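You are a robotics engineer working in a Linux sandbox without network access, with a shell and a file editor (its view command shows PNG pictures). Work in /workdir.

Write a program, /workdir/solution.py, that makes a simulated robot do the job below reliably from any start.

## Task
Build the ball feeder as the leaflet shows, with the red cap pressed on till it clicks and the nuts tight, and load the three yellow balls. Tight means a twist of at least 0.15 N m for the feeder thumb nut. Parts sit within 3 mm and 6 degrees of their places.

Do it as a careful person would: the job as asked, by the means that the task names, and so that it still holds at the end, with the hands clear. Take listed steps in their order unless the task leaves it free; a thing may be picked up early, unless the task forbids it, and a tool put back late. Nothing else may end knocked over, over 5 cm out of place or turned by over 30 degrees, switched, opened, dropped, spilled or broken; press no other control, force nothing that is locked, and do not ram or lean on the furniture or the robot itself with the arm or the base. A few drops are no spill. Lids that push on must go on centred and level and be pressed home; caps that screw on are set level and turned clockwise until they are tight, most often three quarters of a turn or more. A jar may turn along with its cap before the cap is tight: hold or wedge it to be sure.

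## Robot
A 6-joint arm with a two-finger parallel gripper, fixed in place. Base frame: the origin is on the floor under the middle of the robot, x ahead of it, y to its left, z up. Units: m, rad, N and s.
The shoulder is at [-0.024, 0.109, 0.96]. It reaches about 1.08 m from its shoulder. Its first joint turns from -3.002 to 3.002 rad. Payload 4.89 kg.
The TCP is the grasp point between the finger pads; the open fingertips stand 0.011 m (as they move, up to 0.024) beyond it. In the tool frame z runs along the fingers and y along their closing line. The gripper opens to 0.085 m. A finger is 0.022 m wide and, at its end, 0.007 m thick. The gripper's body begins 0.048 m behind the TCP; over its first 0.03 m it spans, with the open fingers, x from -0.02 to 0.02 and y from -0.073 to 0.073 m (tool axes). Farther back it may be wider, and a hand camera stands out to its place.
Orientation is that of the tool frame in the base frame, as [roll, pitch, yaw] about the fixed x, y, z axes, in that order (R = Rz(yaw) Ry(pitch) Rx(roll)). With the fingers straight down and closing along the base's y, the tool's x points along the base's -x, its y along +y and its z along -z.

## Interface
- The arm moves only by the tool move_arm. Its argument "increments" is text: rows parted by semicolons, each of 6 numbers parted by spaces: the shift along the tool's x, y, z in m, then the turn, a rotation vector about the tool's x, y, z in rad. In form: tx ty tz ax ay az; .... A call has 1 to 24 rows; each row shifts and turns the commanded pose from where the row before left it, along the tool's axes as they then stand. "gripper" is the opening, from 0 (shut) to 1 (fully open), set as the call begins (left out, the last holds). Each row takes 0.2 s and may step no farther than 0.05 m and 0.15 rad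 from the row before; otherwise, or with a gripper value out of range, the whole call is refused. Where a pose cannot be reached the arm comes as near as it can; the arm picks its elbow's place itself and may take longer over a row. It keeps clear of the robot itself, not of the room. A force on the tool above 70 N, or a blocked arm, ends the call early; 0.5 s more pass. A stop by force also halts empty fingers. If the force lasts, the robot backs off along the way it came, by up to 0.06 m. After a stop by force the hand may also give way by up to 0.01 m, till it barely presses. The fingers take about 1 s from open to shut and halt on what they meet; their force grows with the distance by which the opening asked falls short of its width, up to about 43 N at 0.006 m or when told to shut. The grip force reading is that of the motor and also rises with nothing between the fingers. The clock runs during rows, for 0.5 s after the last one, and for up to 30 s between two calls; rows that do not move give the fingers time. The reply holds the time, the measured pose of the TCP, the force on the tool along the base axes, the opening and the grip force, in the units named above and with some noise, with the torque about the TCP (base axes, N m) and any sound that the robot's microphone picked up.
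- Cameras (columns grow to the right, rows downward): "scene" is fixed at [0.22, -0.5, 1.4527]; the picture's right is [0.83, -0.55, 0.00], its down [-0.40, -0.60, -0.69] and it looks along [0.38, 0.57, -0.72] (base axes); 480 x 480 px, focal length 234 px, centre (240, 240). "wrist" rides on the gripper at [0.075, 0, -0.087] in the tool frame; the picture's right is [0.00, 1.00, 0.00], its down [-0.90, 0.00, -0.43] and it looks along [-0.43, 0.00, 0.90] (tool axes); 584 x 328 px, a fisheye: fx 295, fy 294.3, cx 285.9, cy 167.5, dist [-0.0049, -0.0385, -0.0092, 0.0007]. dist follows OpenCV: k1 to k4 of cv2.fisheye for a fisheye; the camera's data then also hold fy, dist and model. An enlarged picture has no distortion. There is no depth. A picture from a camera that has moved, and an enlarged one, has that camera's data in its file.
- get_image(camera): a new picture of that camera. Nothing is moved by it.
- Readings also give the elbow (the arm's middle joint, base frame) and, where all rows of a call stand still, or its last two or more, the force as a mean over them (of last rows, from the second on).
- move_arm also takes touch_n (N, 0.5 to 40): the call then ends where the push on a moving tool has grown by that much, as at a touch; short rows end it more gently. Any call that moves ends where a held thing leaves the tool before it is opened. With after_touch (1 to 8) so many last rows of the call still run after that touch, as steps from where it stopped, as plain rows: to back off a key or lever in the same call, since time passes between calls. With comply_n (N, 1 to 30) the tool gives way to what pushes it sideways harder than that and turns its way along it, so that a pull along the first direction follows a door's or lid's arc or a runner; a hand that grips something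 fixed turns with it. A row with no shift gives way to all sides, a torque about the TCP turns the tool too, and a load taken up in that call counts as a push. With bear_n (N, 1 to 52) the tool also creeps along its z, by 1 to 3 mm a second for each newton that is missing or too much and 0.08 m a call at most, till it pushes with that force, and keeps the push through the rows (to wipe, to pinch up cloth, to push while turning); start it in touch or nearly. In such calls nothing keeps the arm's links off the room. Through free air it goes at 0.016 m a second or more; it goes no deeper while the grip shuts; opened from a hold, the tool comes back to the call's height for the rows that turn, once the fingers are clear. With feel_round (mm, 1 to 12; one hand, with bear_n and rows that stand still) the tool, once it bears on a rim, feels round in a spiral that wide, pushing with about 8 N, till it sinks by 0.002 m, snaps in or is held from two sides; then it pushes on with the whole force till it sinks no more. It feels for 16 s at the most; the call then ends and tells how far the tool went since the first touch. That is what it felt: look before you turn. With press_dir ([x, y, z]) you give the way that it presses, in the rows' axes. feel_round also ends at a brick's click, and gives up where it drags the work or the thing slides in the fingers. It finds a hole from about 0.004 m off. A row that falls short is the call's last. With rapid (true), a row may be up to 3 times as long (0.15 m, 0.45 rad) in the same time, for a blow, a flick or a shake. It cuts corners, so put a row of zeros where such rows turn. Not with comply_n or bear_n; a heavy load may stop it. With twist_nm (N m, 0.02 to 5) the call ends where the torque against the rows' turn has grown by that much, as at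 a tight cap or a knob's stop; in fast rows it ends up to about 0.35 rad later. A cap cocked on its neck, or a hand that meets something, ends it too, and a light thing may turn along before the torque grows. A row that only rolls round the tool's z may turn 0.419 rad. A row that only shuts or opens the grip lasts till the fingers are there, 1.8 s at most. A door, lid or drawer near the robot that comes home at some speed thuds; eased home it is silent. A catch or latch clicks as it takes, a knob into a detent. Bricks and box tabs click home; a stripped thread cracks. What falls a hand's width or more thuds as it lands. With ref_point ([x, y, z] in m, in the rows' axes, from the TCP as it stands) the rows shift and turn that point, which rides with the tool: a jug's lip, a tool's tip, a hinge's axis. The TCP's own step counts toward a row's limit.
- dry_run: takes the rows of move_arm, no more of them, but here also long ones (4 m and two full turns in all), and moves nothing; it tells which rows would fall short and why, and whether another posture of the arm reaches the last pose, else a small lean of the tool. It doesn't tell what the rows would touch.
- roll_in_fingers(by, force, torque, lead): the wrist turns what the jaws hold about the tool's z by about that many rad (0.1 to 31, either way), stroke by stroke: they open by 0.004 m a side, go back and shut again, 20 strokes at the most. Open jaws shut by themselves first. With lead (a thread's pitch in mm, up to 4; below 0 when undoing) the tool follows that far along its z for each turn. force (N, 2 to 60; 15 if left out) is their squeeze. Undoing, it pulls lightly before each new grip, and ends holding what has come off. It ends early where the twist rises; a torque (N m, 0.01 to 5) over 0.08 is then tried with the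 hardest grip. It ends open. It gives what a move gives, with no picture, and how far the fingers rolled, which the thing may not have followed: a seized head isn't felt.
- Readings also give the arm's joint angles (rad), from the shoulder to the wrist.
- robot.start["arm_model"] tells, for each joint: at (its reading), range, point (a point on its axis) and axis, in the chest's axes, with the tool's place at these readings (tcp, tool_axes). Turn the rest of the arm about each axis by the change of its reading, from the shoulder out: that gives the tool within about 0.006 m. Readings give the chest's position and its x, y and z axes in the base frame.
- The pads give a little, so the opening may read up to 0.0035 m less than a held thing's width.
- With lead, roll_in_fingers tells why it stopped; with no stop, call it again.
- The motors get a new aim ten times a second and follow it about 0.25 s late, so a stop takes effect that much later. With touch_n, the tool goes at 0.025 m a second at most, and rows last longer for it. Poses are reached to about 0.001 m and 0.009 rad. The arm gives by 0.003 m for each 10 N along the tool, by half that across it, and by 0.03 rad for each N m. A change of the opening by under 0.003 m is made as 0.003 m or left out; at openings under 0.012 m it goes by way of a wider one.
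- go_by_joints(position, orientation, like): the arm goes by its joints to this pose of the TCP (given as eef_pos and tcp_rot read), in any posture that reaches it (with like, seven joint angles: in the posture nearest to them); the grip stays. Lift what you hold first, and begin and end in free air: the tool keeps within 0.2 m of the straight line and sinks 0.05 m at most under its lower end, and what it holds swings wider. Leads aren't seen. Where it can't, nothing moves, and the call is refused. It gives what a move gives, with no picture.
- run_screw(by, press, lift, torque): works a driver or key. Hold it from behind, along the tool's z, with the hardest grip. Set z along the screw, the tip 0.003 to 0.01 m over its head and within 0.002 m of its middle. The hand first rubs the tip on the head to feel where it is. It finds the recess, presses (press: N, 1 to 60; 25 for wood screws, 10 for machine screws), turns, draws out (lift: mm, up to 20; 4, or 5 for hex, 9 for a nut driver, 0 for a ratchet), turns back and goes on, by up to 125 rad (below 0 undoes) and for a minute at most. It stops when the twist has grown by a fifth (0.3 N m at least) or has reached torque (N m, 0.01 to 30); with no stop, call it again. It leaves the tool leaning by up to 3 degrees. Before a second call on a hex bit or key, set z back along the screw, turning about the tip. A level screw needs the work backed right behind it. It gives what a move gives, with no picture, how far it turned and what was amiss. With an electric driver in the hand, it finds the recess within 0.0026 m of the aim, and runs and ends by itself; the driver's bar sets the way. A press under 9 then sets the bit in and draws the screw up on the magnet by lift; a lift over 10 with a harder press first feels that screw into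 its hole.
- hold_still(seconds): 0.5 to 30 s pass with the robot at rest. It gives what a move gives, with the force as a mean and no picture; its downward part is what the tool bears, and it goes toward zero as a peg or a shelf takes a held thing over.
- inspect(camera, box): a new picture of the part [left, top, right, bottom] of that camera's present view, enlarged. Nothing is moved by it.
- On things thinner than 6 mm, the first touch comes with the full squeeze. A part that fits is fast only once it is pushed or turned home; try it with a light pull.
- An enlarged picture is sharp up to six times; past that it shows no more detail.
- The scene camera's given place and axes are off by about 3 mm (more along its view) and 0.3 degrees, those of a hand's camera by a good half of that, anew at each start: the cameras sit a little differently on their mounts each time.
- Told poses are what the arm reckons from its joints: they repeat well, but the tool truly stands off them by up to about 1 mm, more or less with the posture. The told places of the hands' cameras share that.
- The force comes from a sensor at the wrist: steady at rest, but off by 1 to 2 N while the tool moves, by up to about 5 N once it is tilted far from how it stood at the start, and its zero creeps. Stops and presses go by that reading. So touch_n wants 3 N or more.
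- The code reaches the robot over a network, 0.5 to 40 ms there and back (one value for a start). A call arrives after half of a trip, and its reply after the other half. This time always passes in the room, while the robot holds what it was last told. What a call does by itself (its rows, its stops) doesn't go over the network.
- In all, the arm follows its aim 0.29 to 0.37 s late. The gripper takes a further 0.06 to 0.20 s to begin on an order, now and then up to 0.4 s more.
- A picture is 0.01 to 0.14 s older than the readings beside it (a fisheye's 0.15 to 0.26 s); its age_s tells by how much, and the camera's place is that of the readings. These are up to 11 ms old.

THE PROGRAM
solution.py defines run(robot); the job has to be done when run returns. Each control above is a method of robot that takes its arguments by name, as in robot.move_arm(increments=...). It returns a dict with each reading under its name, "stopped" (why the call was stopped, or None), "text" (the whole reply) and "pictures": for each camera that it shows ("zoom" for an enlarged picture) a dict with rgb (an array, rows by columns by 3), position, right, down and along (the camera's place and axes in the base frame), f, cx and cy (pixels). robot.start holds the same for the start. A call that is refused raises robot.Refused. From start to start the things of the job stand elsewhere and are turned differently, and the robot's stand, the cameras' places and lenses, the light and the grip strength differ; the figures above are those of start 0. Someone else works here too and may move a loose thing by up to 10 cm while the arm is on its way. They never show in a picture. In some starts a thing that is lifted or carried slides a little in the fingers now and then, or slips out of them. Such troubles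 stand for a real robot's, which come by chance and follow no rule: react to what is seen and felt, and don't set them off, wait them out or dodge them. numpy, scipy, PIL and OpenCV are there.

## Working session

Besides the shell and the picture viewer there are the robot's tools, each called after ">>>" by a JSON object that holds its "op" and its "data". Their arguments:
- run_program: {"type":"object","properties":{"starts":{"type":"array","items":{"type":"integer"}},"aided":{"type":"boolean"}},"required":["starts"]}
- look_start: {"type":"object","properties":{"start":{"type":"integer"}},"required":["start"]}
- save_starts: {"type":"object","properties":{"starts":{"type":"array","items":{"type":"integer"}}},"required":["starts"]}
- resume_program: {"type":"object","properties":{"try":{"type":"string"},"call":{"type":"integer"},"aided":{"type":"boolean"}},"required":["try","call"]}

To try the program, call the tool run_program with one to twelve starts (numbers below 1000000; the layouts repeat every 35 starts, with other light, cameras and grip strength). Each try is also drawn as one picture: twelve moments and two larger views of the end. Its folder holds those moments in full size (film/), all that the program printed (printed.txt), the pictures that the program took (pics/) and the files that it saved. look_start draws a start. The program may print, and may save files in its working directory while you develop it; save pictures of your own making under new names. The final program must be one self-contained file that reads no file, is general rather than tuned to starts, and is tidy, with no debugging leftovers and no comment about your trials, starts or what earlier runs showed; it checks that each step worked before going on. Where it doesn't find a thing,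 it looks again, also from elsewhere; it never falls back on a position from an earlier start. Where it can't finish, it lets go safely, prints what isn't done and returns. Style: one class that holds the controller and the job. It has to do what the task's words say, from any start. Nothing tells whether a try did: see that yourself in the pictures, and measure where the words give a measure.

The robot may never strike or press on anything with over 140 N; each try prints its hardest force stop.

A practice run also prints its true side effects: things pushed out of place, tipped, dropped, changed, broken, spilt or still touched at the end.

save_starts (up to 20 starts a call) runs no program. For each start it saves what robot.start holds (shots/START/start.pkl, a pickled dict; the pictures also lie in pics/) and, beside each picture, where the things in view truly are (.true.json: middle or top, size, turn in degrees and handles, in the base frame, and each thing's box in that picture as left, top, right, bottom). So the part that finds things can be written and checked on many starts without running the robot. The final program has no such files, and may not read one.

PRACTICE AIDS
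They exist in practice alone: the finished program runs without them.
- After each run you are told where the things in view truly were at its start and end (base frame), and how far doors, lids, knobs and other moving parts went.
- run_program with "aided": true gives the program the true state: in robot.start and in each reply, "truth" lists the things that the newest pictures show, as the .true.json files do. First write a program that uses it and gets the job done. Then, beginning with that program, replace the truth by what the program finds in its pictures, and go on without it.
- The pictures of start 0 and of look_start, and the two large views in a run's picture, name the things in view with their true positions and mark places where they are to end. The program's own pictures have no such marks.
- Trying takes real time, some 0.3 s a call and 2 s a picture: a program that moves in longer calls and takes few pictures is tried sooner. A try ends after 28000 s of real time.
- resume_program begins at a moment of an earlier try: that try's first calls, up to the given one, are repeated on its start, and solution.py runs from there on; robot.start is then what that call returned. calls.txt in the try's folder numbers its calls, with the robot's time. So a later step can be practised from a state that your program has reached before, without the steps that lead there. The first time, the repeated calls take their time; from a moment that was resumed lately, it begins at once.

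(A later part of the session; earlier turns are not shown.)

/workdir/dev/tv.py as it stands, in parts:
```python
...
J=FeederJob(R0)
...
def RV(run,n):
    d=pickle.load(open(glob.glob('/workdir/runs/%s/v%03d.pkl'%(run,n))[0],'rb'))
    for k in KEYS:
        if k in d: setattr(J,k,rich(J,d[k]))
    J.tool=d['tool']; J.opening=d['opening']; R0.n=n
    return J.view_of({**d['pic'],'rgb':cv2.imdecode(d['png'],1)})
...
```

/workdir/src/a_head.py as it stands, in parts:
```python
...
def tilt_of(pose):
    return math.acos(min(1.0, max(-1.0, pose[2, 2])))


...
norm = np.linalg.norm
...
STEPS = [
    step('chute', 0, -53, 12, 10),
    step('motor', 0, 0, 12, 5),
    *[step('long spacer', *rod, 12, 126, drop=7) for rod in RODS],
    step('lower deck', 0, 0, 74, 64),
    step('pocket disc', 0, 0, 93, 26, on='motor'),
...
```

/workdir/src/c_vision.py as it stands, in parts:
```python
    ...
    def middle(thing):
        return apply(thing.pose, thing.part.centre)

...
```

```bash
cd /workdir && cat src/d_world.py src/e_job.py
```

```text
    # ------------------------------------------------------------------ looking around

    def held_thing(self):
        return self.held and Record(part=self.held.part, pose=self.tool @ self.held.pose)

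    def picture(self, points, margin=1.15):
        """An enlarged picture of the hand camera that frames these points."""
        lens = self.lens
        local = apply(inverse(self.tool @ self.eye), points)
        angle = np.arctan2(norm(local[:, :2], axis=1), local[:, 2])
        bent = angle * (1 + sum(k * angle ** (2 * n + 2) for n, k in enumerate(lens['dist'])))
        pixels = unit(local[:, :2]) * bent[:, None] * lens['f'] + [lens['cx'], lens['cy']]
        size = np.array(lens['rgb'].shape[1::-1], float)
        low, high = np.clip([pixels.min(0), pixels.max(0)], 0, size)
        half = float(np.clip((high - low).max() / 2 * margin, 55, size[1] / 2))
        centre = np.clip((low + high) / 2, half, size - half)
        reply = self.robot.inspect(camera='wrist', box=[round(float(v), 1) for v in (*centre - half, *centre + half)])
        return self.view_of(reply['pictures']['zoom'])

    def picture_of(self, *things):
        return self.picture(np.vstack([apply(t.pose, t.part.cloud) for t in things]), 1.25)

    def aim(self, point, distance, slant=0.0, swing=0.0):
        """Takes the open hand to where its camera sees the point from this distance.

        The view is slanted to the side by the slant, and the hand turned from its heading by the swing.
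        """
        points = self.obstacles()
        heading = self.coordinates(self.tool)[5] + swing
        sight = np.array([-math.sin(0.22), 0.0, math.cos(0.22)])
        outward = np.cross(unit((point - self.shoulder) * [1, 1, 0]), UP)
        options = [(abs(yaw) * 0.3 + lean * 2 + more * 12, yaw, lean, more, side)
                   for yaw in np.arange(-6, 7) * 0.5 for lean in (0, 0.12, 0.25, 0.4, 0.6)
                   for more in (0, 0.05, 0.1, 0.18) for side in ((1, -1) if slant else (0,))]
        for _, yaw, lean, more, side in sorted(options):
            attitude = turn(*outward * lean) @ turn(z=heading + yaw) @ turn(x=side * slant) @ DOWN
            pose = placed(attitude, point - attitude[:3, :3] @ (sight * (distance + more) + self.eye[:3, 3]))
            if self.reachable(pose) and self.gap(pose, 0.085, points) > 0.025:
                return self.travel(pose, 0.085)
        raise RuntimeError('no place to look from')

    def survey(self, point, distance, **how):
        """A view of the bench around the point, as wide as it gets clear of the fingers."""
        self.aim(point, distance, **how)
        band = [(-math.sin(a), 0.0, math.cos(a)) for a in (-0.11, 0.52)]
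        return self.picture(apply(self.tool, self.eye[:3, 3] + np.array(band)), 1.0)

    def scan(self, point, distance=0.4):
        """Looks at the bench around the point and brings the map of it up to date."""
        view = self.survey(np.r_[point[:2], self.bench + 0.02], distance)
        wanted = {step.name for step in STEPS[len(self.built) - 1:]} | {'ball ring'}
        found = self.spot(view, sorted(wanted))
        self.loose = [t for t in self.loose if self.visible(view, apply(t.pose, t.part.cloud), self.built).mean() < 0.9]
        for thing in found:
            twins = [t for t in self.loose if t.part is thing.part
                     and norm(self.middle(t) - self.middle(thing)) < max(0.014, t.part.radius)]
            if not twins or thing.shown > 0.8:
                self.loose = [t for t in self.loose if not any(t is twin for twin in twins)] + [thing]
        self.map_clutter(view)
        return view

    def map_clutter(self, view):
        """Notes what the view shows besides wood and known parts: paper stands tall, pegs and the rest are low."""
        scale = self.coarse_scale(view)
        foreign, paper, light = (cv2.resize(layer, None, fx=scale, fy=scale, interpolation=cv2.INTER_AREA)
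                                 for layer in (view.foreign, view.colours['grey'], view.light))
        sure = self.built + [t for t in self.loose if t.score > 2.75]
        known = cv2.dilate(self.cover(view, sure, scale, light.shape), np.ones((7, 7), np.uint8)) > 0
        rest = ndimage.binary_opening((foreign > 0.5) & ~known, np.ones((4, 4)))
        blobs, count = ndimage.label(rest)
        tall = np.r_[False, ndimage.sum(paper, blobs, range(1, count + 1)) > 500][blobs]
        feet = np.c_[self.clutter[:, :2], np.full(len(self.clutter), self.bench)]
        kept = [self.clutter[~self.in_frame(view, feet, 8)]]
        for mask, height, every in ((tall, 0.24, 5), (rest & ~tall, 0.03, 3)):
            for contour in cv2.findContours(mask.astype(np.uint8), cv2.RETR_EXTERNAL, cv2.CHAIN_APPROX_NONE)[0]:
                kept.append(self.on_plane(view, contour[::every, 0] / scale, self.bench) * [1, 1, 0] + height * UP)
        ring = np.hypot(*np.mgrid[-5:6, -5:6]).round() == 5
        glint = cv2.blur(light, (2, 2)) - ndimage.percentile_filter(light, 85, footprint=ring)
        pegs = np.argwhere((glint > 0.17) & (glint == ndimage.maximum_filter(glint, 7)) & ~known & ~rest)[:, ::-1]
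        for top in self.on_plane(view, pegs / scale, self.bench + 0.022):
            kept.append(top * [1, 1, 0] + MM * np.array([(3, 0, 23), (-3, 0, 23), (0, 3, 23), (0, -3, 23)]))
        self.clutter = np.vstack(kept)

    def find_base(self):
        """Finds the base, with all that is built on it, and where the camera sits on its mount."""
        built = self.built or [Record(part=self.parts['base'], pose=np.eye(4))]
        stations = [self.middle(built[0])] * bool(self.built)
        stations += [np.r_[self.shoulder[:2] + r * np.array([math.cos(a), math.sin(a)]), self.bench]
                     for r in (0.62, 0.8, 0.45) for a in (0.25, -0.15, 0.65, -0.55, 1.05)]
        for _ in range(len(stations)):
            view = self.survey(stations.pop(0), 0.6)
            scale = self.coarse_scale(view)
            paint = cv2.resize(view.colours['grey'], None, fx=scale, fy=scale, interpolation=cv2.INTER_AREA)
            best = Record(score=1.1, group=None)
            for guess in self.guesses(view, built[0].part, paint, scale):
                group = [Record(part=t.part, pose=guess.pose @ inverse(built[0].pose) @ t.pose) for t in built]
                score = guess.merit + self.fit(group, [view], [0.01, 0.01, 0.01, 0.005, 0.005, 0.1], (12, 9, 6, 4, 2.5, 2))
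                best = max(best, Record(score=score, group=group), key=lambda option: option.score)
            if best.group:
                self.built = best.group
                if self.measure_base():
                    return
        raise RuntimeError('the base is nowhere to be seen')

    def measure_base(self):
        """Fits the base and the camera's mount to views from several sides; tells whether they fit."""
        views = []
        for slant, swing in ((0, 0), (0.5, 0), (0, 2.1), (0.5, 0), (0, 2.1)):
            self.aim(self.middle(self.built[0]) + 0.03 * UP, 0.36, slant, swing)
            views.append(self.picture(apply(self.built[0].pose, self.built[0].part.cloud), 1.05))
            share = self.fit(self.built, views, [0.01, 0.01, 0.01, 0.005, 0.005, 0.05], (20, 12, 7, 4, 2.5, 2),
                             calibrate=len(views) > 1)
            if share < 0.4:
                return False
        self.bench = self.built[0].pose[2, 3]
        return True

    def search(self, name):
        """Scans the bench, from the base outward, until a part of this name turns up."""
        for distance in (0.55, 0.42):
            for x, y in ((0, -0.28), (0, 0.28), (0, 0), (0.17, -0.28), (-0.17, -0.28), (0.17, 0.28), (-0.17, 0.28),
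                         (-0.17, 0), (0.17, 0), (0, -0.55), (0, 0.55), (0.17, -0.55), (0.17, 0.55)):
                self.scan(self.middle(self.built[0]) + [x, y, 0], distance)
                if any(t.part.name == name and not self.doubted(t) for t in self.loose):
                    return
            self.doubts = []
        if not any(t.part.name == name for t in self.loose):
            raise RuntimeError(f'no {name} is to be seen')

    def doubted(self, thing):
        return sum(name == thing.part.name and norm(place - self.middle(thing)) < 0.015 for name, place in self.doubts)

    def find(self, name, near=None):
        """Looks at the likeliest loose part of this name afresh, from two sides, and returns it."""
        def likeliest():
            options = [t for t in self.loose if t.part.name == name]
            if near is not None:
                return min(options, key=lambda t: norm(self.middle(t) - near), default=None)
            return max(options, default=None,
                       key=lambda t: t.score - self.doubted(t) + 0.3 * (tilt_of(t.pose) < 0.3))

        for _ in range(6):
            thing = likeliest()
            if thing is None or self.doubted(thing) > 1:
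                self.search(name)
                thing = likeliest()
            place = self.middle(thing)
            first = self.scan(place)
            thing = min((t for t in self.loose if t.part.name == name and t.view is first),
                        key=lambda t: norm(self.middle(t) - place) + 0.2 * self.doubted(t), default=None)
            if thing is None:
                self.doubts.append((name, place))
                continue
            self.aim(self.middle(thing), 0.27, slant=0.5)
            second = self.picture(self.middle(thing) + thing.part.size / 2 * np.vstack([np.eye(3), -np.eye(3)]), 1.4)
            if self.triangulate(thing, first, second):
                thing.score = max(thing.score, 3.0)
                self.map_clutter(first)
                return thing
            self.doubts.append((name, self.middle(thing)))
        raise RuntimeError(f'no {name} could be made out')

    def triangulate(self, thing, first, second):
        """Settles a spotted part's stance and pose from two views; tells whether it is what it seemed."""
        paint = second.colours[thing.part.colour]
        sight = unit(self.middle(thing) - self.camera(first)[:3, 3])
        best = Record(score=0)
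        for rival in thing.rivals:
            cloud = apply(rival.pose, thing.part.cloud)
            depths = np.arange(-0.03, 0.016, 0.001)
            match = self.sample(paint, self.project(second, cloud + depths[:, None, None] * sight)).mean(1)
            depth = np.average(depths, weights=np.maximum(match - match.max() + 0.03, 0))
            trial = Record(part=thing.part, pose=shift(*depth * sight) @ rival.pose)
            self.fit([trial], [first, second], [0.004] * 3 + [0.25] * 3, (20, 14, 9, 6, 4, 2.5, 2), behind=self.built)
            trials = [trial]
            for rest in (0, math.pi / 2, math.pi):
                if abs(tilt_of(trial.pose) - rest) < 0.12:
                    flat = Record(part=thing.part, pose=self.levelled(trial, rest))
                    spin = 0.2 if rest == math.pi / 2 and thing.part.folds else 1e-4
                    self.fit([flat], [first, second], [0.004] * 3 + [spin, spin, 0.2], (4, 2.5, 2), behind=self.built)
                    trials.append(flat)
            for option in trials:
                views = first, second
                share = self.fit([option], views, [1e-5] * 6, (2,), behind=self.built)
                option.score = (share + np.mean([self.explained(view, option) for view in views])
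                                + 0.04 * (option is not trial) + 0.04 * (tilt_of(option.pose) < 0.4))
                best = max(best, option, key=lambda option: option.score)
        thing.pose = best.pose
        return best.score > 1.0

    def levelled(self, thing, tilt):
        """The thing's pose, turned about its middle to exactly this tilt."""
        hinge = unit(np.cross(UP, thing.pose[:3, 2]))
        attitude = turn(*hinge * (tilt - tilt_of(thing.pose))) @ thing.pose
        return placed(attitude, self.middle(thing)) @ shift(*-thing.part.centre)

    # ------------------------------------------------------------------ planning a grip

    def grips(self, thing):
        """Ways to take the thing: each with the thing's pose, spun if it is round, and the tool's pose on it."""
        part = thing.part
        site, width, headings = GRIPS[part.name]
        site, width = np.array(site) * MM, width * MM
        pose = thing.pose
        if part.name == 'ball':
            pose = shift(*self.middle(thing) - part.centre)
        elif not part.folds and 0.02 < tilt_of(pose) < 3.12:
            pose = pose @ turn(z=math.atan2(pose[2, 1], pose[2, 0]))
        if part.reversible and pose[2, 2] < -0.05:
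            pose = pose @ shift(z=part.height) @ turn(y=math.pi)
        ends = [pose] + [pose @ shift(z=part.height) @ turn(y=math.pi)] * bool(part.reversible and pose[2, 2] < 0.3)
        for pose, heading, lean in itertools.product(ends, np.radians(headings), np.radians(LEANS)):
            attitude = DOWN @ turn(y=lean)
            tip = 0.011 * (UP + attitude[:3, 2])
            corners = tip + 0.011 * np.array([[1], [-1]]) * attitude[:3, 0]
            if abs(lean) < math.pi / 2:
                tip[2] -= min(0.0, corners[:, 2].min())
            else:
                tip[2] -= max(0.0, site[2] + corners[:, 2].max() - part.height + 1.5 * MM)
            if tilt_of(pose) > 0.8:
                forward = np.sign(attitude[0, 2])
                tip[0] -= forward * max(0.0, (forward * corners[:, 0]).max() - part.radius + 1.5 * MM)
            on_part = placed(attitude, tip) @ shift(z=-self.fingertip(width))
            if part.folds:
                grip = Record(pose=pose, tool=shift(*site) @ turn(z=heading) @ on_part)
            else:
                grip = Record(pose=pose @ turn(z=heading), tool=shift(*site) @ on_part)
            if (grip.pose @ grip.tool)[2, 2] < -0.55:
                grip.width, grip.lean = width, lean
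                yield grip

    def strain(self, tool, width, points, floor):
        """What it costs to come down to this pose of the tool and leave it; infinite if it can't be done."""
        way = [tool, tool @ shift(z=-0.03), self.raised(tool @ shift(z=-0.03), 0.06)]
        high = self.raised(tool, max(0.0, self.bench + 0.24 - tool[2, 3]))
        if not all(self.reachable(pose) for pose in way + [high]) or self.lowest(tool, width) < floor:
            return math.inf
        gap = min(self.gap(pose, width + JAW_PLAY, points) for pose in way)
        if gap < 1.5 * MM:
            return math.inf
        return 3 * max(0.0, 1 - gap / 0.008) ** 2 + 0.3 * max(0.0, 1 - gap / 0.03) + 0.05 * abs(self.wrist(tool)[1])

    def plan(self, thing, targets, steepest=1.0):
        """The best grip that takes the thing to one of the target poses, or None."""
        middle = self.middle(thing)
        points = self.obstacles(without=thing)
        points = points[np.minimum(norm(points - middle, axis=1), norm(points - targets[0][:3, 3], axis=1)) < 0.4]
        own = apply(thing.pose, thing.part.cloud)
        askew = abs(math.sin(2 * tilt_of(thing.pose))) > 0.1 and thing.part.name != 'ball'
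        floor = self.bench + BOARD if askew else own[:, 2].min()
        heading = self.coordinates(self.tool)[5]
        best, costs = Record(cost=math.inf), {}
        for grip in sorted(self.grips(thing), key=lambda grip: (grip.pose @ grip.tool)[2, 2]):
            take = grip.pose @ grip.tool
            lift = max(0.0, floor + MM - self.lowest(take, grip.width))
            take = self.raised(take, lift)
            grip.tool = inverse(grip.pose) @ take
            slants = [tilt_of(take @ DOWN)] + [tilt_of(target @ grip.tool @ DOWN) for target in targets]
            if lift > 0.005 or 2 * slants[0] ** 2 + slants[0] > best.cost or min(slants[1:]) > steepest:
                continue
            if self.gap(take, grip.width + JAW_PLAY, own) < 0.5 * MM:
                continue
            cost = self.strain(take, grip.width, points, floor) + 2 * slants[0] ** 2 + slants[0] + 100 * lift
            cost += 0.03 * abs(self.coordinates(take)[5] - heading)
            for target, slant in zip(targets, slants[1:]):
                if cost + 2 * slant ** 2 < best.cost and slant <= steepest:
                    put = target @ grip.tool
                    key = tuple(put.round(3).ravel())
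                    if key not in costs:
                        costs[key] = self.strain(put, grip.width, points, self.bench) + 2 * slant ** 2
                    total = cost + costs[key] + 0.03 * abs(self.coordinates(put)[5] - self.coordinates(take)[5])
                    if total < best.cost:
                        best = Record(cost=total, grip=grip, target=target)
        return best if best.cost < math.inf else None

    # ------------------------------------------------------------------ taking and letting go

    def take(self, thing, grip):
        """Grips the thing and lifts it."""
        name = thing.part.name
        thing.pose = grip.pose
        depth = self.fingertip(grip.width) - apply(inverse(grip.tool), thing.part.cloud)[:, 2].min()
        back = shift(z=-depth - 0.015)
        self.travel(thing.pose @ grip.tool @ back, grip.width + JAW_PLAY)
        before = self.middle(thing)
        share = self.fit([thing], [self.picture_of(thing)], [0.002, 0.002, 0.0001, 1e-3, 1e-3, 0.03], (16, 10, 6, 4, 2.5, 2),
                         behind=self.built)
        if share < 0.35 or norm(self.middle(thing) - before) > 0.004:
            raise RuntimeError(f'the {name} is no longer where it was')
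        goal = thing.pose @ grip.tool
        if norm((goal @ back - self.order)[:3, 3]) > MM:
            self.move(goal @ back)
        self.align(goal @ back, self.fingertip(grip.width) * UP, 0.8 * MM)
        self.move(goal @ shift(z=-0.014), *self.between(goal @ shift(z=-0.014), goal, 0.0025), stride=0.005, touch_n=4)
        if (inverse(self.tool) @ goal)[2, 3] > 0.003:
            y, z = grip.width / 2 + JAW_PLAY / 2 + 0.004, self.fingertip(grip.width)
            self.bumps = np.vstack([self.bumps, apply(self.tool, np.array([[0, y, z], [0, -y, z]]))])
            self.move(goal @ back, stride=0.01)
            raise RuntimeError(f'a finger met something beside the {name}')
        self.set_jaws(0)
        if not -0.0045 < self.opening - grip.width < 0.003:
            self.set_jaws(grip.width + JAW_PLAY)
            self.move(goal @ back, stride=0.01)
            raise RuntimeError(f'the fingers did not close on the {name}')
        self.loose = [t for t in self.loose if t is not thing]
        self.held = Record(part=thing.part, pose=inverse(self.tool) @ thing.pose, width=grip.width, origin=thing.pose)
        self.bumps = self.bumps[:0]
        self.move(self.raised(self.order, 0.025), stride=0.006)

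    def look_in_hand(self):
        """Finds how the part sits in the fingers now."""
        view = self.picture_of(self.held_thing())
        start, view.held = view.held, None
        best = Record(score=0)
        for slide in (0, 0.004, 0.008, 0.013):
            trial = Record(part=start.part, pose=self.raised(start.pose, -slide))
            share = self.fit([trial], [view], [0.002, 0.0007, 0.001, 0.01, 0.05, 0.03], (24, 16, 10, 6, 4, 2.5, 2), self.tool)
            trial.score = share + self.explained(view, trial) - 0.05 * bool(slide)
            best = max(best, trial, key=lambda option: option.score)
        self.held.pose = inverse(self.tool) @ best.pose

    def let_go(self):
        """Opens the fingers a little and draws them back from the part, and up clear of the feeder."""
        held, self.held = self.held, None
        depth = self.fingertip(held.width) - apply(held.pose, held.part.cloud)[:, 2].min()
        self.set_jaws(held.width + JAW_PLAY)
        back = self.order @ shift(z=-depth - 0.015)
        self.move(back, self.raised(back, max(0.0, self.bench + 0.15 - self.lowest(back, self.opening))), stride=0.015, settle=2)

    def lower(self, goal, slow, force):
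        """Comes down to the goal, the last stretch slowly, and goes on after a brief snag; tells how far it stays above."""
        left = self.tool[2, 3] - goal[2, 3]
        for _ in range(6):
            start = self.raised(goal, min(slow, self.order[2, 3] - goal[2, 3]))
            finished = self.move(start, *self.between(start, goal, 0.0015), stride=0.005, touch_n=force)
            before, left = left, self.tool[2, 3] - goal[2, 3]
            if finished or left < 0.003 or before - left < 0.002:
                break
        return left

    # ------------------------------------------------------------------ the steps of the leaflet

    def seat(self, step):
        """The pose in which the step's part belongs, centred on what carries it."""
        base = self.built[0].pose
        seat = base @ step.seat
        if step.on != 'base':
            carrier = next(t for t in self.built if t.part.name == step.on)
            yaw = math.remainder(turn_of(inverse(base) @ carrier.pose)[2], math.pi / 2) if carrier.part.folds else 0
            top = apply(carrier.pose, carrier.part.height * UP)
            seat = placed(seat @ turn(z=yaw), np.r_[top[:2], seat[2, 3]])
        return seat

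    def check_base(self):
        """Follows the base in a picture from where the hand is; tells whether it is still about there."""
        view = self.picture_of(*self.built)
        group = [Record(part=t.part, pose=t.pose) for t in self.built]
        share = self.fit(group, [view], [0.002, 0.002, 0.0002, 1e-4, 1e-4, 0.02], (12, 7, 4, 2.5, 2))
        if share > 0.4:
            self.built = group
        return share > 0.4

    def fit_part(self, step):
        part = self.parts[step.name]
        thing = self.find(step.name)
        spins = [turn(z=a) for a in np.arange(0, math.tau - 0.01, math.tau / (part.folds or 24))]
        seat = self.seat(step)
        plan = self.plan(thing, [self.raised(seat, step.drop) @ spin for spin in spins])
        if plan is None:
            raise RuntimeError('no grip')
        spin = placed(inverse(seat) @ plan.target, np.zeros(3))
        self.take(thing, plan.grip)
        above = max(step.lead_in + 0.012, self.bench + 0.15 - seat[2, 3])
        self.travel(self.raised(self.seat(step) @ spin, above) @ inverse(self.held.pose))
        self.look_in_hand()
        if not self.check_base():
            raise RuntimeError('the base is no longer where it was')
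        goal = self.seat(step) @ spin @ inverse(self.held.pose)
        self.move(self.raised(goal, above), self.raised(goal, step.lead_in + 0.004), stride=0.005, touch_n=5)
        self.align(self.raised(goal, step.lead_in + 0.004), self.held.pose[:3, 3])
        if step.name in ('cap', 'nut'):
            raise KeyboardInterrupt
        left = self.lower(self.raised(goal, max(step.drop, step.lead_in - 0.004)), 0.008, 6)
        if left < 0.002:
            left = self.lower(self.raised(goal, step.drop - 0.0015), 0.004, 10) - 0.0015
        print('left', left)
        self.finish(step, goal)
        self.let_go()
        thing = Record(part=part, pose=self.seat(step) @ spin)
        share = self.fit([thing], [self.picture_of(thing)], [0.002, 0.002, 0.0002, 0.005, 0.005, 0.04], behind=self.built)
        print('seated', step.name, share, (inverse(self.seat(step) @ spin) @ thing.pose)[:3, 3] * 1000,
              turn_of(inverse(self.seat(step) @ spin) @ thing.pose))
        self.built.append(thing)

    def finish(self, step, goal):
        pass

    def run(self):
        self.move(self.raised(self.order, max(0.0, self.bench + 0.35 - self.tool[2, 3])))
        self.find_base()
        for y in (-0.28, 0.0, 0.28):
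            self.scan(self.middle(self.built[0]) + [0.02, y, 0], 0.6)
        self.build()

    def build(self):
        for step in STEPS[len(self.built) - 1:]:
            self.fit_part(step)


def run(robot):
    FeederJob(robot).run()
```

```bash
cd /workdir && cat dev/debug.py dev/tv.py dev/ed.py dev/mont.py dev/data.py; cat runs/014_start0/log.txt | cut -c1-260; ls runs/014_start0 runs
```

```text
# ---- development only
import os, sys, time, pickle, traceback
np.set_printoptions(precision=2, suppress=True, linewidth=200)
OPT = eval(open('/workdir/dev/opt.py').read())
_log = open('log.txt', 'w')
def L(*a): print(*a, file=_log, flush=True)
def P(T): return '%s %s' % (T[:3, 3] * 1000, np.degrees(turn_of(T)))
class Spy:
    def __init__(s, r): s._r = r; s.start = r.start; s.Refused = r.Refused; s.n = 0; s.truth = None
    def __getattr__(s, name):
        f = getattr(s._r, name)
        def g(**k):
            rep = f(**k); s.n += 1
            if 'truth' in rep and rep['truth']: s.truth = rep['truth']
            if 'eef_pos' in rep:
                o = {a: b for a, b in k.items() if a != 'increments'}
                extra = rep['text'] if name not in ('move_arm', 'hold_still') or 'ound' in rep['text'] or 'feel_round' in k else ''
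                L('   #%d t%.0f %s %s n=%d p=%s F=%s M=%s w=%.1f g=%.0f %s %s' % (s.n, rep['t'], name[:4], o or '', k.get('increments', '').count(';') + 1, np.array(rep['eef_pos']) * 1000, rep['force'], rep['ft_torque'], rep['opening'] * 1000, rep['gripper_force'], (rep['stopped'] or '')[:60], extra.replace('\n', ' | ')))
            return rep
        return g
def overlay(J, v, things, behind=(), text=True):
    im = v.rgb.copy()
    for t in things:
        m = J.match_edges(v, [t], 2, [o for o in list(behind) if o is not t])
        if m is None: continue
        for (u, w), ok in zip(J.project(v, m.points), m.weight * (abs(m.offset) < 1.3)):
            cv2.circle(im, (int(u * 16), int(w * 16)), 11, (0, 255, 0) if ok > .5 else (255, 0, 255), -1, cv2.LINE_AA, 4)
        if text and hasattr(t, 'score'):
            u, w = J.project(v, J.middle(t)); cv2.putText(im, '%s %.2f' % (t.part.name[:6], t.score), (int(u) - 40, int(w) - 14), 0, .4, (255, 255, 255), 1, cv2.LINE_AA)
    return im
def save(J, v, tag, im):
    cv2.putText(im, '%d %s' % (v.n, tag), (5, 18), 0, .6, (255, 255, 0), 2, cv2.LINE_AA); cv2.imwrite('d%03d_%s.jpg' % (v.n, tag.replace(' ', '_')), im[..., ::-1])
def wrap(name):
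    def deco(fn):
        old = getattr(FeederJob, name)
        setattr(FeederJob, name, lambda self, *a, **k: fn(self, old, *a, **k))
    return deco
def plain(x):
    if isinstance(x, Record): return {k: (v.name if k == 'part' else plain(v)) for k, v in vars(x).items() if k not in ('view', 'rivals')}
    if isinstance(x, list): return [plain(v) for v in x]
    return x
def rich(J, x):
    if isinstance(x, dict): return Record(**{k: (J.parts[v] if k == 'part' else rich(J, v)) for k, v in x.items()}, view=None)
    if isinstance(x, list): return [rich(J, v) for v in x]
    return x
KEYS = ('mount', 'bench', 'wood', 'built', 'loose', 'clutter', 'held', 'eye', 'order')
def state(J): return {k: plain(getattr(J, k)) for k in KEYS}
@wrap('view_of')
def _(J, old, pic):
    v = old(J, pic); v.rgb = pic['rgb']; v.n = J.robot.n; J.lastview = v
    pickle.dump({**state(J), 'tool': J.tool, 'opening': J.opening, 'pic': {k: b for k, b in pic.items() if k != 'rgb'}, 'png': cv2.imencode('.png', pic['rgb'])[1]}, open('v%03d.pkl' % v.n, 'wb'))
    return v
@wrap('fit')
def _(J, old, things, views, *a, **k):
    before = things[0].pose; r = old(J, things, views, *a, **k); who = sys._getframe(2).f_code.co_name
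    if who in ('take', 'check_base', 'measure_base', 'fit_part', 'confirm'):
        L('  fit', who, things[0].part.name, 'view', views[-1].n, 'share %.2f' % r, 'moved', (things[0].pose - before)[:3, 3] * 1000, np.degrees(turn_of(things[0].pose @ inverse(before))), ('mount ' + P(J.mount)) if k.get('calibrate') else '')
        save(J, views[-1], who + ' ' + things[0].part.name, overlay(J, views[-1], things, list(things) + list(k.get('behind', ())), False))
    return r
@wrap('scan')
def _(J, old, *a, **k):
    t0 = time.process_time(); v = old(J, *a, **k); T = [t for t in J.loose if t.view is v]
    L('  scan', v.n, '%.1fs' % (time.process_time() - t0), ', '.join('%s %.2f' % (t.part.name, t.score) for t in T)); im = overlay(J, v, T)
    for c, (u, w) in zip(J.clutter, J.project(v, np.c_[J.clutter[:, :2], np.full(len(J.clutter), J.bench)])):
        if abs(u) < 900 and abs(w) < 900: cv2.circle(im, (int(u), int(w)), 2, (255, 0, 0) if c[2] > .1 else (0, 255, 255), -1)
    save(J, v, 'scan', im); return v
@wrap('triangulate')
def _(J, old, t, a, b):
    r = old(J, t, a, b); L('  tri', t.part.name, r, 'view', b.n, 'mid', J.middle(t) * 1000, 'foot %.1f' % (1000 * (apply(t.pose, t.part.skin)[:, 2].min() - J.bench)), 'tilt %.1f' % math.degrees(tilt_of(t.pose)), 'share %.2f ex %.2f' % (J.fit([t], [a, b], [1e-5] * 6, (2,)), J.explained(b, t)))
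    save(J, b, 'tri ' + t.part.name, overlay(J, b, [t], text=False)); return r
@wrap('look_in_hand')
def _(J, old, *a, **k):
    b = J.held.pose; r = old(J, *a, **k); t = J.held_thing(); v = J.lastview; c = t.part.centre
    L('  inhand', t.part.name, 'view', v.n, 'share %.2f ex %.2f' % (J.fit([t], [v], [1e-5] * 6, (2,)), J.explained(v, t)), 'moved', (apply(J.held.pose, c) - apply(b, c)) * 1000, np.degrees(turn_of(J.held.pose @ inverse(b))))
    save(J, v, 'hand ' + t.part.name, overlay(J, v, [t], text=False)); return r
@wrap('align')
def _(J, old, goal, point, *a):
    n = J.robot.n; old(J, goal, point, *a); L('  align', J.robot.n - n, 'calls, miss', (apply(goal, point) - apply(J.tool, point)) * 1000, turn_of(goal @ inverse(J.tool)) * 1000)
@wrap('plan')
def _(J, old, t, *a, **k):
    t0 = time.process_time(); r = old(J, t, *a, **k)
    L('  plan', t.part.name, '%.1fs' % (time.process_time() - t0), r and 'cost %.2f lean %.0f take %s put %s' % (r.cost, math.degrees(r.grip.lean), np.degrees(J.coordinates(r.grip.pose @ r.grip.tool)[3:]), np.degrees(J.coordinates(r.target @ r.grip.tool)[3:])))
    return r
@wrap('fit_part')
def _(J, old, step):
    k = len(J.built) - 1
    if k >= OPT.get('stop', 99): raise KeyboardInterrupt
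    L('STEP', k, step.name, 'after call', J.robot.n, 'wall %.0f' % (time.time() - T0)); pickle.dump(state(J), open('state_%d.pkl' % J.robot.n, 'wb'))
    try: return old(J, step)
    except RuntimeError as e: L('MISHAP', e); raise
T0 = time.time()
def run(robot):
    J = FeederJob(Spy(robot))
    try:
        if OPT.get('resume'):
            for k, v in pickle.load(open(OPT['resume'], 'rb')).items(): setattr(J, k, rich(J, v))
            J.robot.n = int(OPT['resume'].split('_')[-1][:-4])
            if OPT.get('script'): exec(open(OPT['script']).read(), globals(), {'J': J, 'robot': J.robot})
            else: J.build()
        else: J.run()
    except KeyboardInterrupt: pickle.dump(state(J), open('state_%d.pkl' % J.robot.n, 'wb'))
    except Exception: L(traceback.format_exc()); print(traceback.format_exc()[-700:])
    L('END calls', J.robot.n, 'wall %.0f' % (time.time() - T0))
import sys,time; sys.path.insert(0,'/workdir/dev')
from data import *
import os; os.makedirs('/tmp/w',exist_ok=True); os.chdir('/tmp/w')
exec(open('/workdir/dev/clean.py').read()+open('/workdir/dev/debug.py').read())
class R0: start=pickle.load(open('/workdir/shots/0/start.pkl','rb')); n=0
J=FeederJob(R0)
def V(s,n):
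    d=pickle.load(open(f'{rundir(s)}/{n}.pkl','rb')); a=d['arm']; J.tool=shift(*a['eef_pos']); J.tool[:3,:3]=Rotation.from_euler('xyz',a['tcp_rot']).as_matrix()
    return J.view_of(d['pictures']['zoom'])
def RV(run,n):
    d=pickle.load(open(glob.glob('/workdir/runs/%s/v%03d.pkl'%(run,n))[0],'rb'))
    for k in KEYS:
        if k in d: setattr(J,k,rich(J,d[k]))
    J.tool=d['tool']; J.opening=d['opening']; R0.n=n
    return J.view_of({**d['pic'],'rgb':cv2.imdecode(d['png'],1)})
def sheet(ims,cols,size=None,out='/tmp/a.png'):
    ims=[np.dstack([i*255]*3).astype(np.uint8) if i.ndim==2 else i for i in ims]
    if size: ims=[cv2.resize(i,(size,size*i.shape[0]//i.shape[1]),interpolation=cv2.INTER_AREA) for i in ims]
    ims+=[ims[0]*0]*(-len(ims)%cols)
    cv2.imwrite(out,np.vstack([np.hstack(ims[i:i+cols]) for i in range(0,len(ims),cols)])[...,::-1])
def sub(f, *pairs):
    p = '/workdir/src/' + f if '/' not in f else f
    s = open(p).read()
    for a, b in zip(pairs[::2], pairs[1::2]):
        assert s.count(a) == 1, (s.count(a), a)
        s = s.replace(a, b)
    open(p, 'w').write(s)
def method(f, name, new):
    import re
    p = '/workdir/src/' + f; s = open(p).read()
    m = re.search(r'^(    @staticmethod\n)?    def %s\(.*?(?=^    (def |@|# --)|^def |\Z)' % name, s, re.S | re.M); assert m, name
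    tail = '\n' if m.group(0).endswith('\n\n') and new else ''
    if m.group(0).endswith('\n\n\n') and new: tail = '\n\n'
    open(p, 'w').write(s[:m.start()] + new + tail + s[m.end():])
import sys
from PIL import Image
# mont.py out cols size rot files...
out, cols, size, rot = sys.argv[1], int(sys.argv[2]), int(sys.argv[3]), int(sys.argv[4])
ims=[Image.open(f).convert('RGB').rotate(rot) for f in sys.argv[5:]]
ims=[im.resize((size,int(size*im.height/im.width)),Image.LANCZOS) for im in ims]
h=max(i.height for i in ims)
W=Image.new('RGB',(size*cols,h*((len(ims)+cols-1)//cols)))
for i,im in enumerate(ims): W.paste(im,((i%cols)*size,(i//cols)*h))
W.save(out)
import glob, json, pickle, numpy as np
def rundir(s): return [d for p in ('009','010','011') for d in glob.glob(f'/workdir/runs/{p}_start{s}')][0]
def pic(s, name): return pickle.load(open(f'{rundir(s)}/{name}.pkl', 'rb'))['pictures']['zoom']
def truth(s):
    T = {}
    L = [t for c in ('scene', 'wrist') for t in json.load(open(f'/workdir/shots/{s}/pics/000_{c}.true.json'))['things']]
    for f in glob.glob(rundir(s) + '/*.pkl'): L += pickle.load(open(f, 'rb')).get('truth', [])
    for t in L:
        if not any(n == t['name'] and np.linalg.norm(np.array(c) - t['centre']) < .01 for n, c in T): T[(t['name'], tuple(t['centre']))] = t
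    return list(T.values())
   #1 t2 move  n=3 p=[ 304.2  357.4 1090.1] F=[0.1, 0.5, 0.1] M=[-0.07, 0.01, 0.0] w=85.1 g=0  
   #2 t5 move {'gripper': 1.0} n=13 p=[ 603.   152.5 1237.8] F=[-0.2, 0.5, 0.5] M=[-0.08, -0.04, 0.0] w=85.1 g=0  
   #4 t9 move {'gripper': 1.0} n=8 p=[ 599.7  153.9 1050.7] F=[0.1, 0.5, 0.2] M=[-0.09, -0.01, 0.02] w=85.1 g=0  
  fit measure_base base view 5 share 0.93 moved [-0.23  0.12 -0.82] [ 0.11 -0.04 -0.02] 
   #6 t11 move {'gripper': 1.0} n=7 p=[ 599.6  280.3 1018.2] F=[0.5, -0.7, -0.1] M=[0.07, 0.01, -0.06] w=85.1 g=0  
  fit measure_base base view 7 share 0.85 moved [-0.02 -2.44 -3.51] [-0.05  0.01 -0.18] mount [-2.12 -1.53  3.3 ] [-0.   -0.08  0.12]
   #8 t16 move {'gripper': 1.0} n=22 p=[ 607.   147.7 1046.9] F=[-0.3, 0.3, 0.2] M=[-0.06, -0.06, -0.01] w=85.1 g=0  
  fit measure_base base view 9 share 0.82 moved [ 1.72  1.7  -0.27] [-0.11 -0.04  0.02] mount [ 0.69 -0.17  4.08] [-0.03 -0.23  0.06]
   #10 t18 move {'gripper': 1.0} n=7 p=[ 499.1   85.8 1014.2] F=[0.7, 1.5, 0.2] M=[-0.24, 0.09, -0.04] w=85.1 g=0  
  fit measure_base base view 11 share 0.83 moved [-0.08 -0.04 -0.52] [-0.02  0.01  0.14] mount [ 0.64 -0.31  4.61] [-0.   -0.19 -0.07]
   #12 t24 move {'gripper': 1.0} n=24 p=[ 576.   136.4 1036.7] F=[0.3, 0.1, 0.1] M=[0.0, 0.04, 0.03] w=85.1 g=0  
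   #13 t28 move {'gripper': 1.0} n=13 p=[ 607.6  157.4 1045.9] F=[0.1, -0.1, 0.7] M=[0.01, 0.01, 0.0] w=85.1 g=0  
  fit measure_base base view 14 share 0.82 moved [ 0.04  0.16 -0.28] [0.01 0.01 0.06] mount [ 0.52 -0.35  5.07] [-0.   -0.15 -0.1 ]
   #15 t31 move {'gripper': 1.0} n=11 p=[ 653.9  -76.4 1257.7] F=[-0.1, 0.5, 0.2] M=[-0.07, -0.02, 0.02] w=85.1 g=0  
  scan 16 3.3s cap 3.82, long spacer 3.79, long spacer 3.77, ball 3.66, short spacer 3.63, short spacer 3.61, ball 3.56, nut 3.54, ball 3.51, nut 3.51, collar 3.47, nut 3.40, chute 3.40, long spacer 3.27, ball ring 3.10, nut 2.88, tube 2.81, motor 2.66
   #17 t37 move {'gripper': 1.0} n=11 p=[ 653.7  203.6 1258.2] F=[0.2, 0.5, 0.1] M=[-0.08, 0.01, 0.0] w=85.1 g=0  
  scan 18 6.4s long spacer 3.71, cap 3.69, nut 3.56, long spacer 3.43, short spacer 3.33, nut 2.68, nut 2.64, nut 2.59, long spacer 2.46, top deck 2.45, nut 2.44, short spacer 2.36
   #19 t46 move {'gripper': 1.0} n=10 p=[ 606.   447.2 1260.8] F=[0.7, 0.5, 0.3] M=[-0.08, 0.08, 0.0] w=85.1 g=0  
  scan 20 6.0s motor 3.71, lower deck 3.61, top deck 3.56, pocket disc 2.69, motor 2.33
STEP 0 chute after call 20 wall 72
   #21 t56 move {'gripper': 1.0} n=18 p=[ 498.4  -83.7 1062.4] F=[0.1, 0.4, 0.3] M=[-0.06, 0.02, -0.01] w=85.1 g=0  
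  scan 22 2.0s cap 3.88, short spacer 3.70, nut 3.65, short spacer 3.63, chute 3.56, nut 3.39, short spacer 3.36, nut 2.41, long spacer 2.40, nut 2.31
   #23 t60 move {'gripper': 1.0} n=8 p=[ 558.3 -148.   918.2] F=[-0.7, 0.5, -0.3] M=[0.01, 0.01, 0.07] w=85.1 g=0  
  tri chute True view 24 mid [492.4  -94.08 764.31] foot 8.3 tilt 1.1 share 0.75 ex 0.80
  plan chute 0.1s None
MISHAP no grip
Traceback (most recent call last):
  File "solution.py", line 1254, in run
    else: J.run()
          ~~~~~^^
  File "solution.py", line 1144, in run
    self.build()
    ~~~~~~~~~~^^
  File "solution.py", line 1148, in build
    self.fit_part(step)
    ~~~~~~~~~~~~~^^^^^^
  File "solution.py", line 1190, in <lambda>
    setattr(FeederJob, name, lambda self, *a, **k: fn(self, old, *a, **k))
                                                   ~~^^^^^^^^^^^^^^^^^^^^
  File "solution.py", line 1243, in _
    try: return old(J, step)
                ~~~^^^^^^^^^
  File "solution.py", line 1111, in fit_part
    raise RuntimeError('no grip')
RuntimeError: no grip

END calls 24 wall 90
runs:
002_start1
003_start0
004_start0
005_start0
006_start0
007_start0
008_start0
009_start1
009_start14
009_start7
009_start9
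010_start0
010_start10
010_start2
010_start3
010_start4
010_start5
010_start6
010_start8
011_start11
011_start12
011_start13
011_start15
011_start16
011_start17
011_start18
011_start19
012_start0
013_start0
014_start0
014_start7

runs/014_start0:
calls.txt
d005_measure_base_base.jpg
d007_measure_base_base.jpg
d009_measure_base_base.jpg
d011_measure_base_base.jpg
d014_measure_base_base.jpg
d016_scan.jpg
d018_scan.jpg
d020_scan.jpg
d022_scan.jpg
d024_tri_chute.jpg
film
film.png
log.txt
pics
printed.txt
solution.py
state_20.pkl
v003.pkl
v005.pkl
v007.pkl
v009.pkl
v011.pkl
v014.pkl
v016.pkl
v018.pkl
v020.pkl
v022.pkl
v024.pkl
```

```bash
cd /workdir && python dev/mont.py /tmp/a.png 2 700 0 runs/014_start0/d016_scan.jpg runs/014_start0/d018_scan.jpg runs/014_start0/d020_scan.jpg runs/014_start0/d022_scan.jpg; cat > /tmp/x.py <<'E'
exec(open('/workdir/dev/tv.py').read())
v=RV('014_start0',24)
t=[t for t in J.loose if t.part.name=='chute'][0]
print(J.middle(t))
for o in J.loose: print(o.part.name, J.middle(o)*1000, '%.2f'%o.score, np.degrees(tilt_of(o.pose)).round())
seat=J.seat(STEPS[0]); print(seat[:3,3])
for c in J.clutter:
    if norm(c[:2]-seat[:2,3])<.15 or norm(c[:2]-J.middle(t)[:2])<.1: print(c*1000)
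E
python /tmp/x.py
```

```text
[ 0.49 -0.09  0.76]
long spacer [ 688.   -101.11  776.62] 3.77 0.0
ball [ 720.32 -253.71  767.44] 3.66 0.0
ball [ 512.24 -241.4   767.84] 3.56 0.0
ball [ 586.29 -241.15  767.91] 3.51 0.0
collar [ 594.93 -174.05  759.07] 3.47 3.0
ball ring [ 661.21 -239.73  751.35] 3.10 6.0
nut [814.32   5.68 759.09] 2.88 92.0
tube [ 684.99 -169.15  786.4 ] 2.81 0.0
motor [811.7  -20.16 780.95] 2.66 2.0
long spacer [688.18  -0.59 777.65] 3.71 0.0
nut [594.52  12.34 757.41] 3.56 5.0
long spacer [688.43 -51.26 776.92] 3.43 0.0
nut [ 687.2  -101.43  760.75] 2.68 91.0
nut [341.18  90.19 758.03] 2.64 90.0
nut [399.18  86.26 758.67] 2.59 93.0
long spacer [399.36 134.82 754.36] 2.46 91.0
nut [382.06 161.63 759.01] 2.44 85.0
short spacer [838.2  162.21 768.78] 2.36 2.0
motor [679.29 538.57 789.57] 3.71 0.0
lower deck [509.16 355.63 756.17] 3.61 1.0
top deck [689.35 356.06 757.4 ] 3.56 0.0
pocket disc [471.34 548.86 758.57] 2.69 5.0
motor [386.34 364.66 788.58] 2.33 6.0
cap [552.17  15.36 757.52] 3.88 3.0
short spacer [552.16 -29.47 769.95] 3.70 0.0
nut [582.76 -83.79 753.31] 3.65 0.0
short spacer [498.96 -12.57 765.68] 3.63 0.0
chute [492.68 -94.33 763.28] 3.56 1.0
nut [ 490.44 -187.41  754.18] 3.39 3.0
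short spacer [472.68  45.95 746.7 ] 3.36 90.0
nut [360.61 -59.67 754.16] 2.41 177.0
long spacer [397.07 -22.45 755.24] 2.40 91.0
nut [373.11 -39.17 760.68] 2.31 74.0
[0.55 0.16 0.75]
[397.44 -70.3  240.  ]
```

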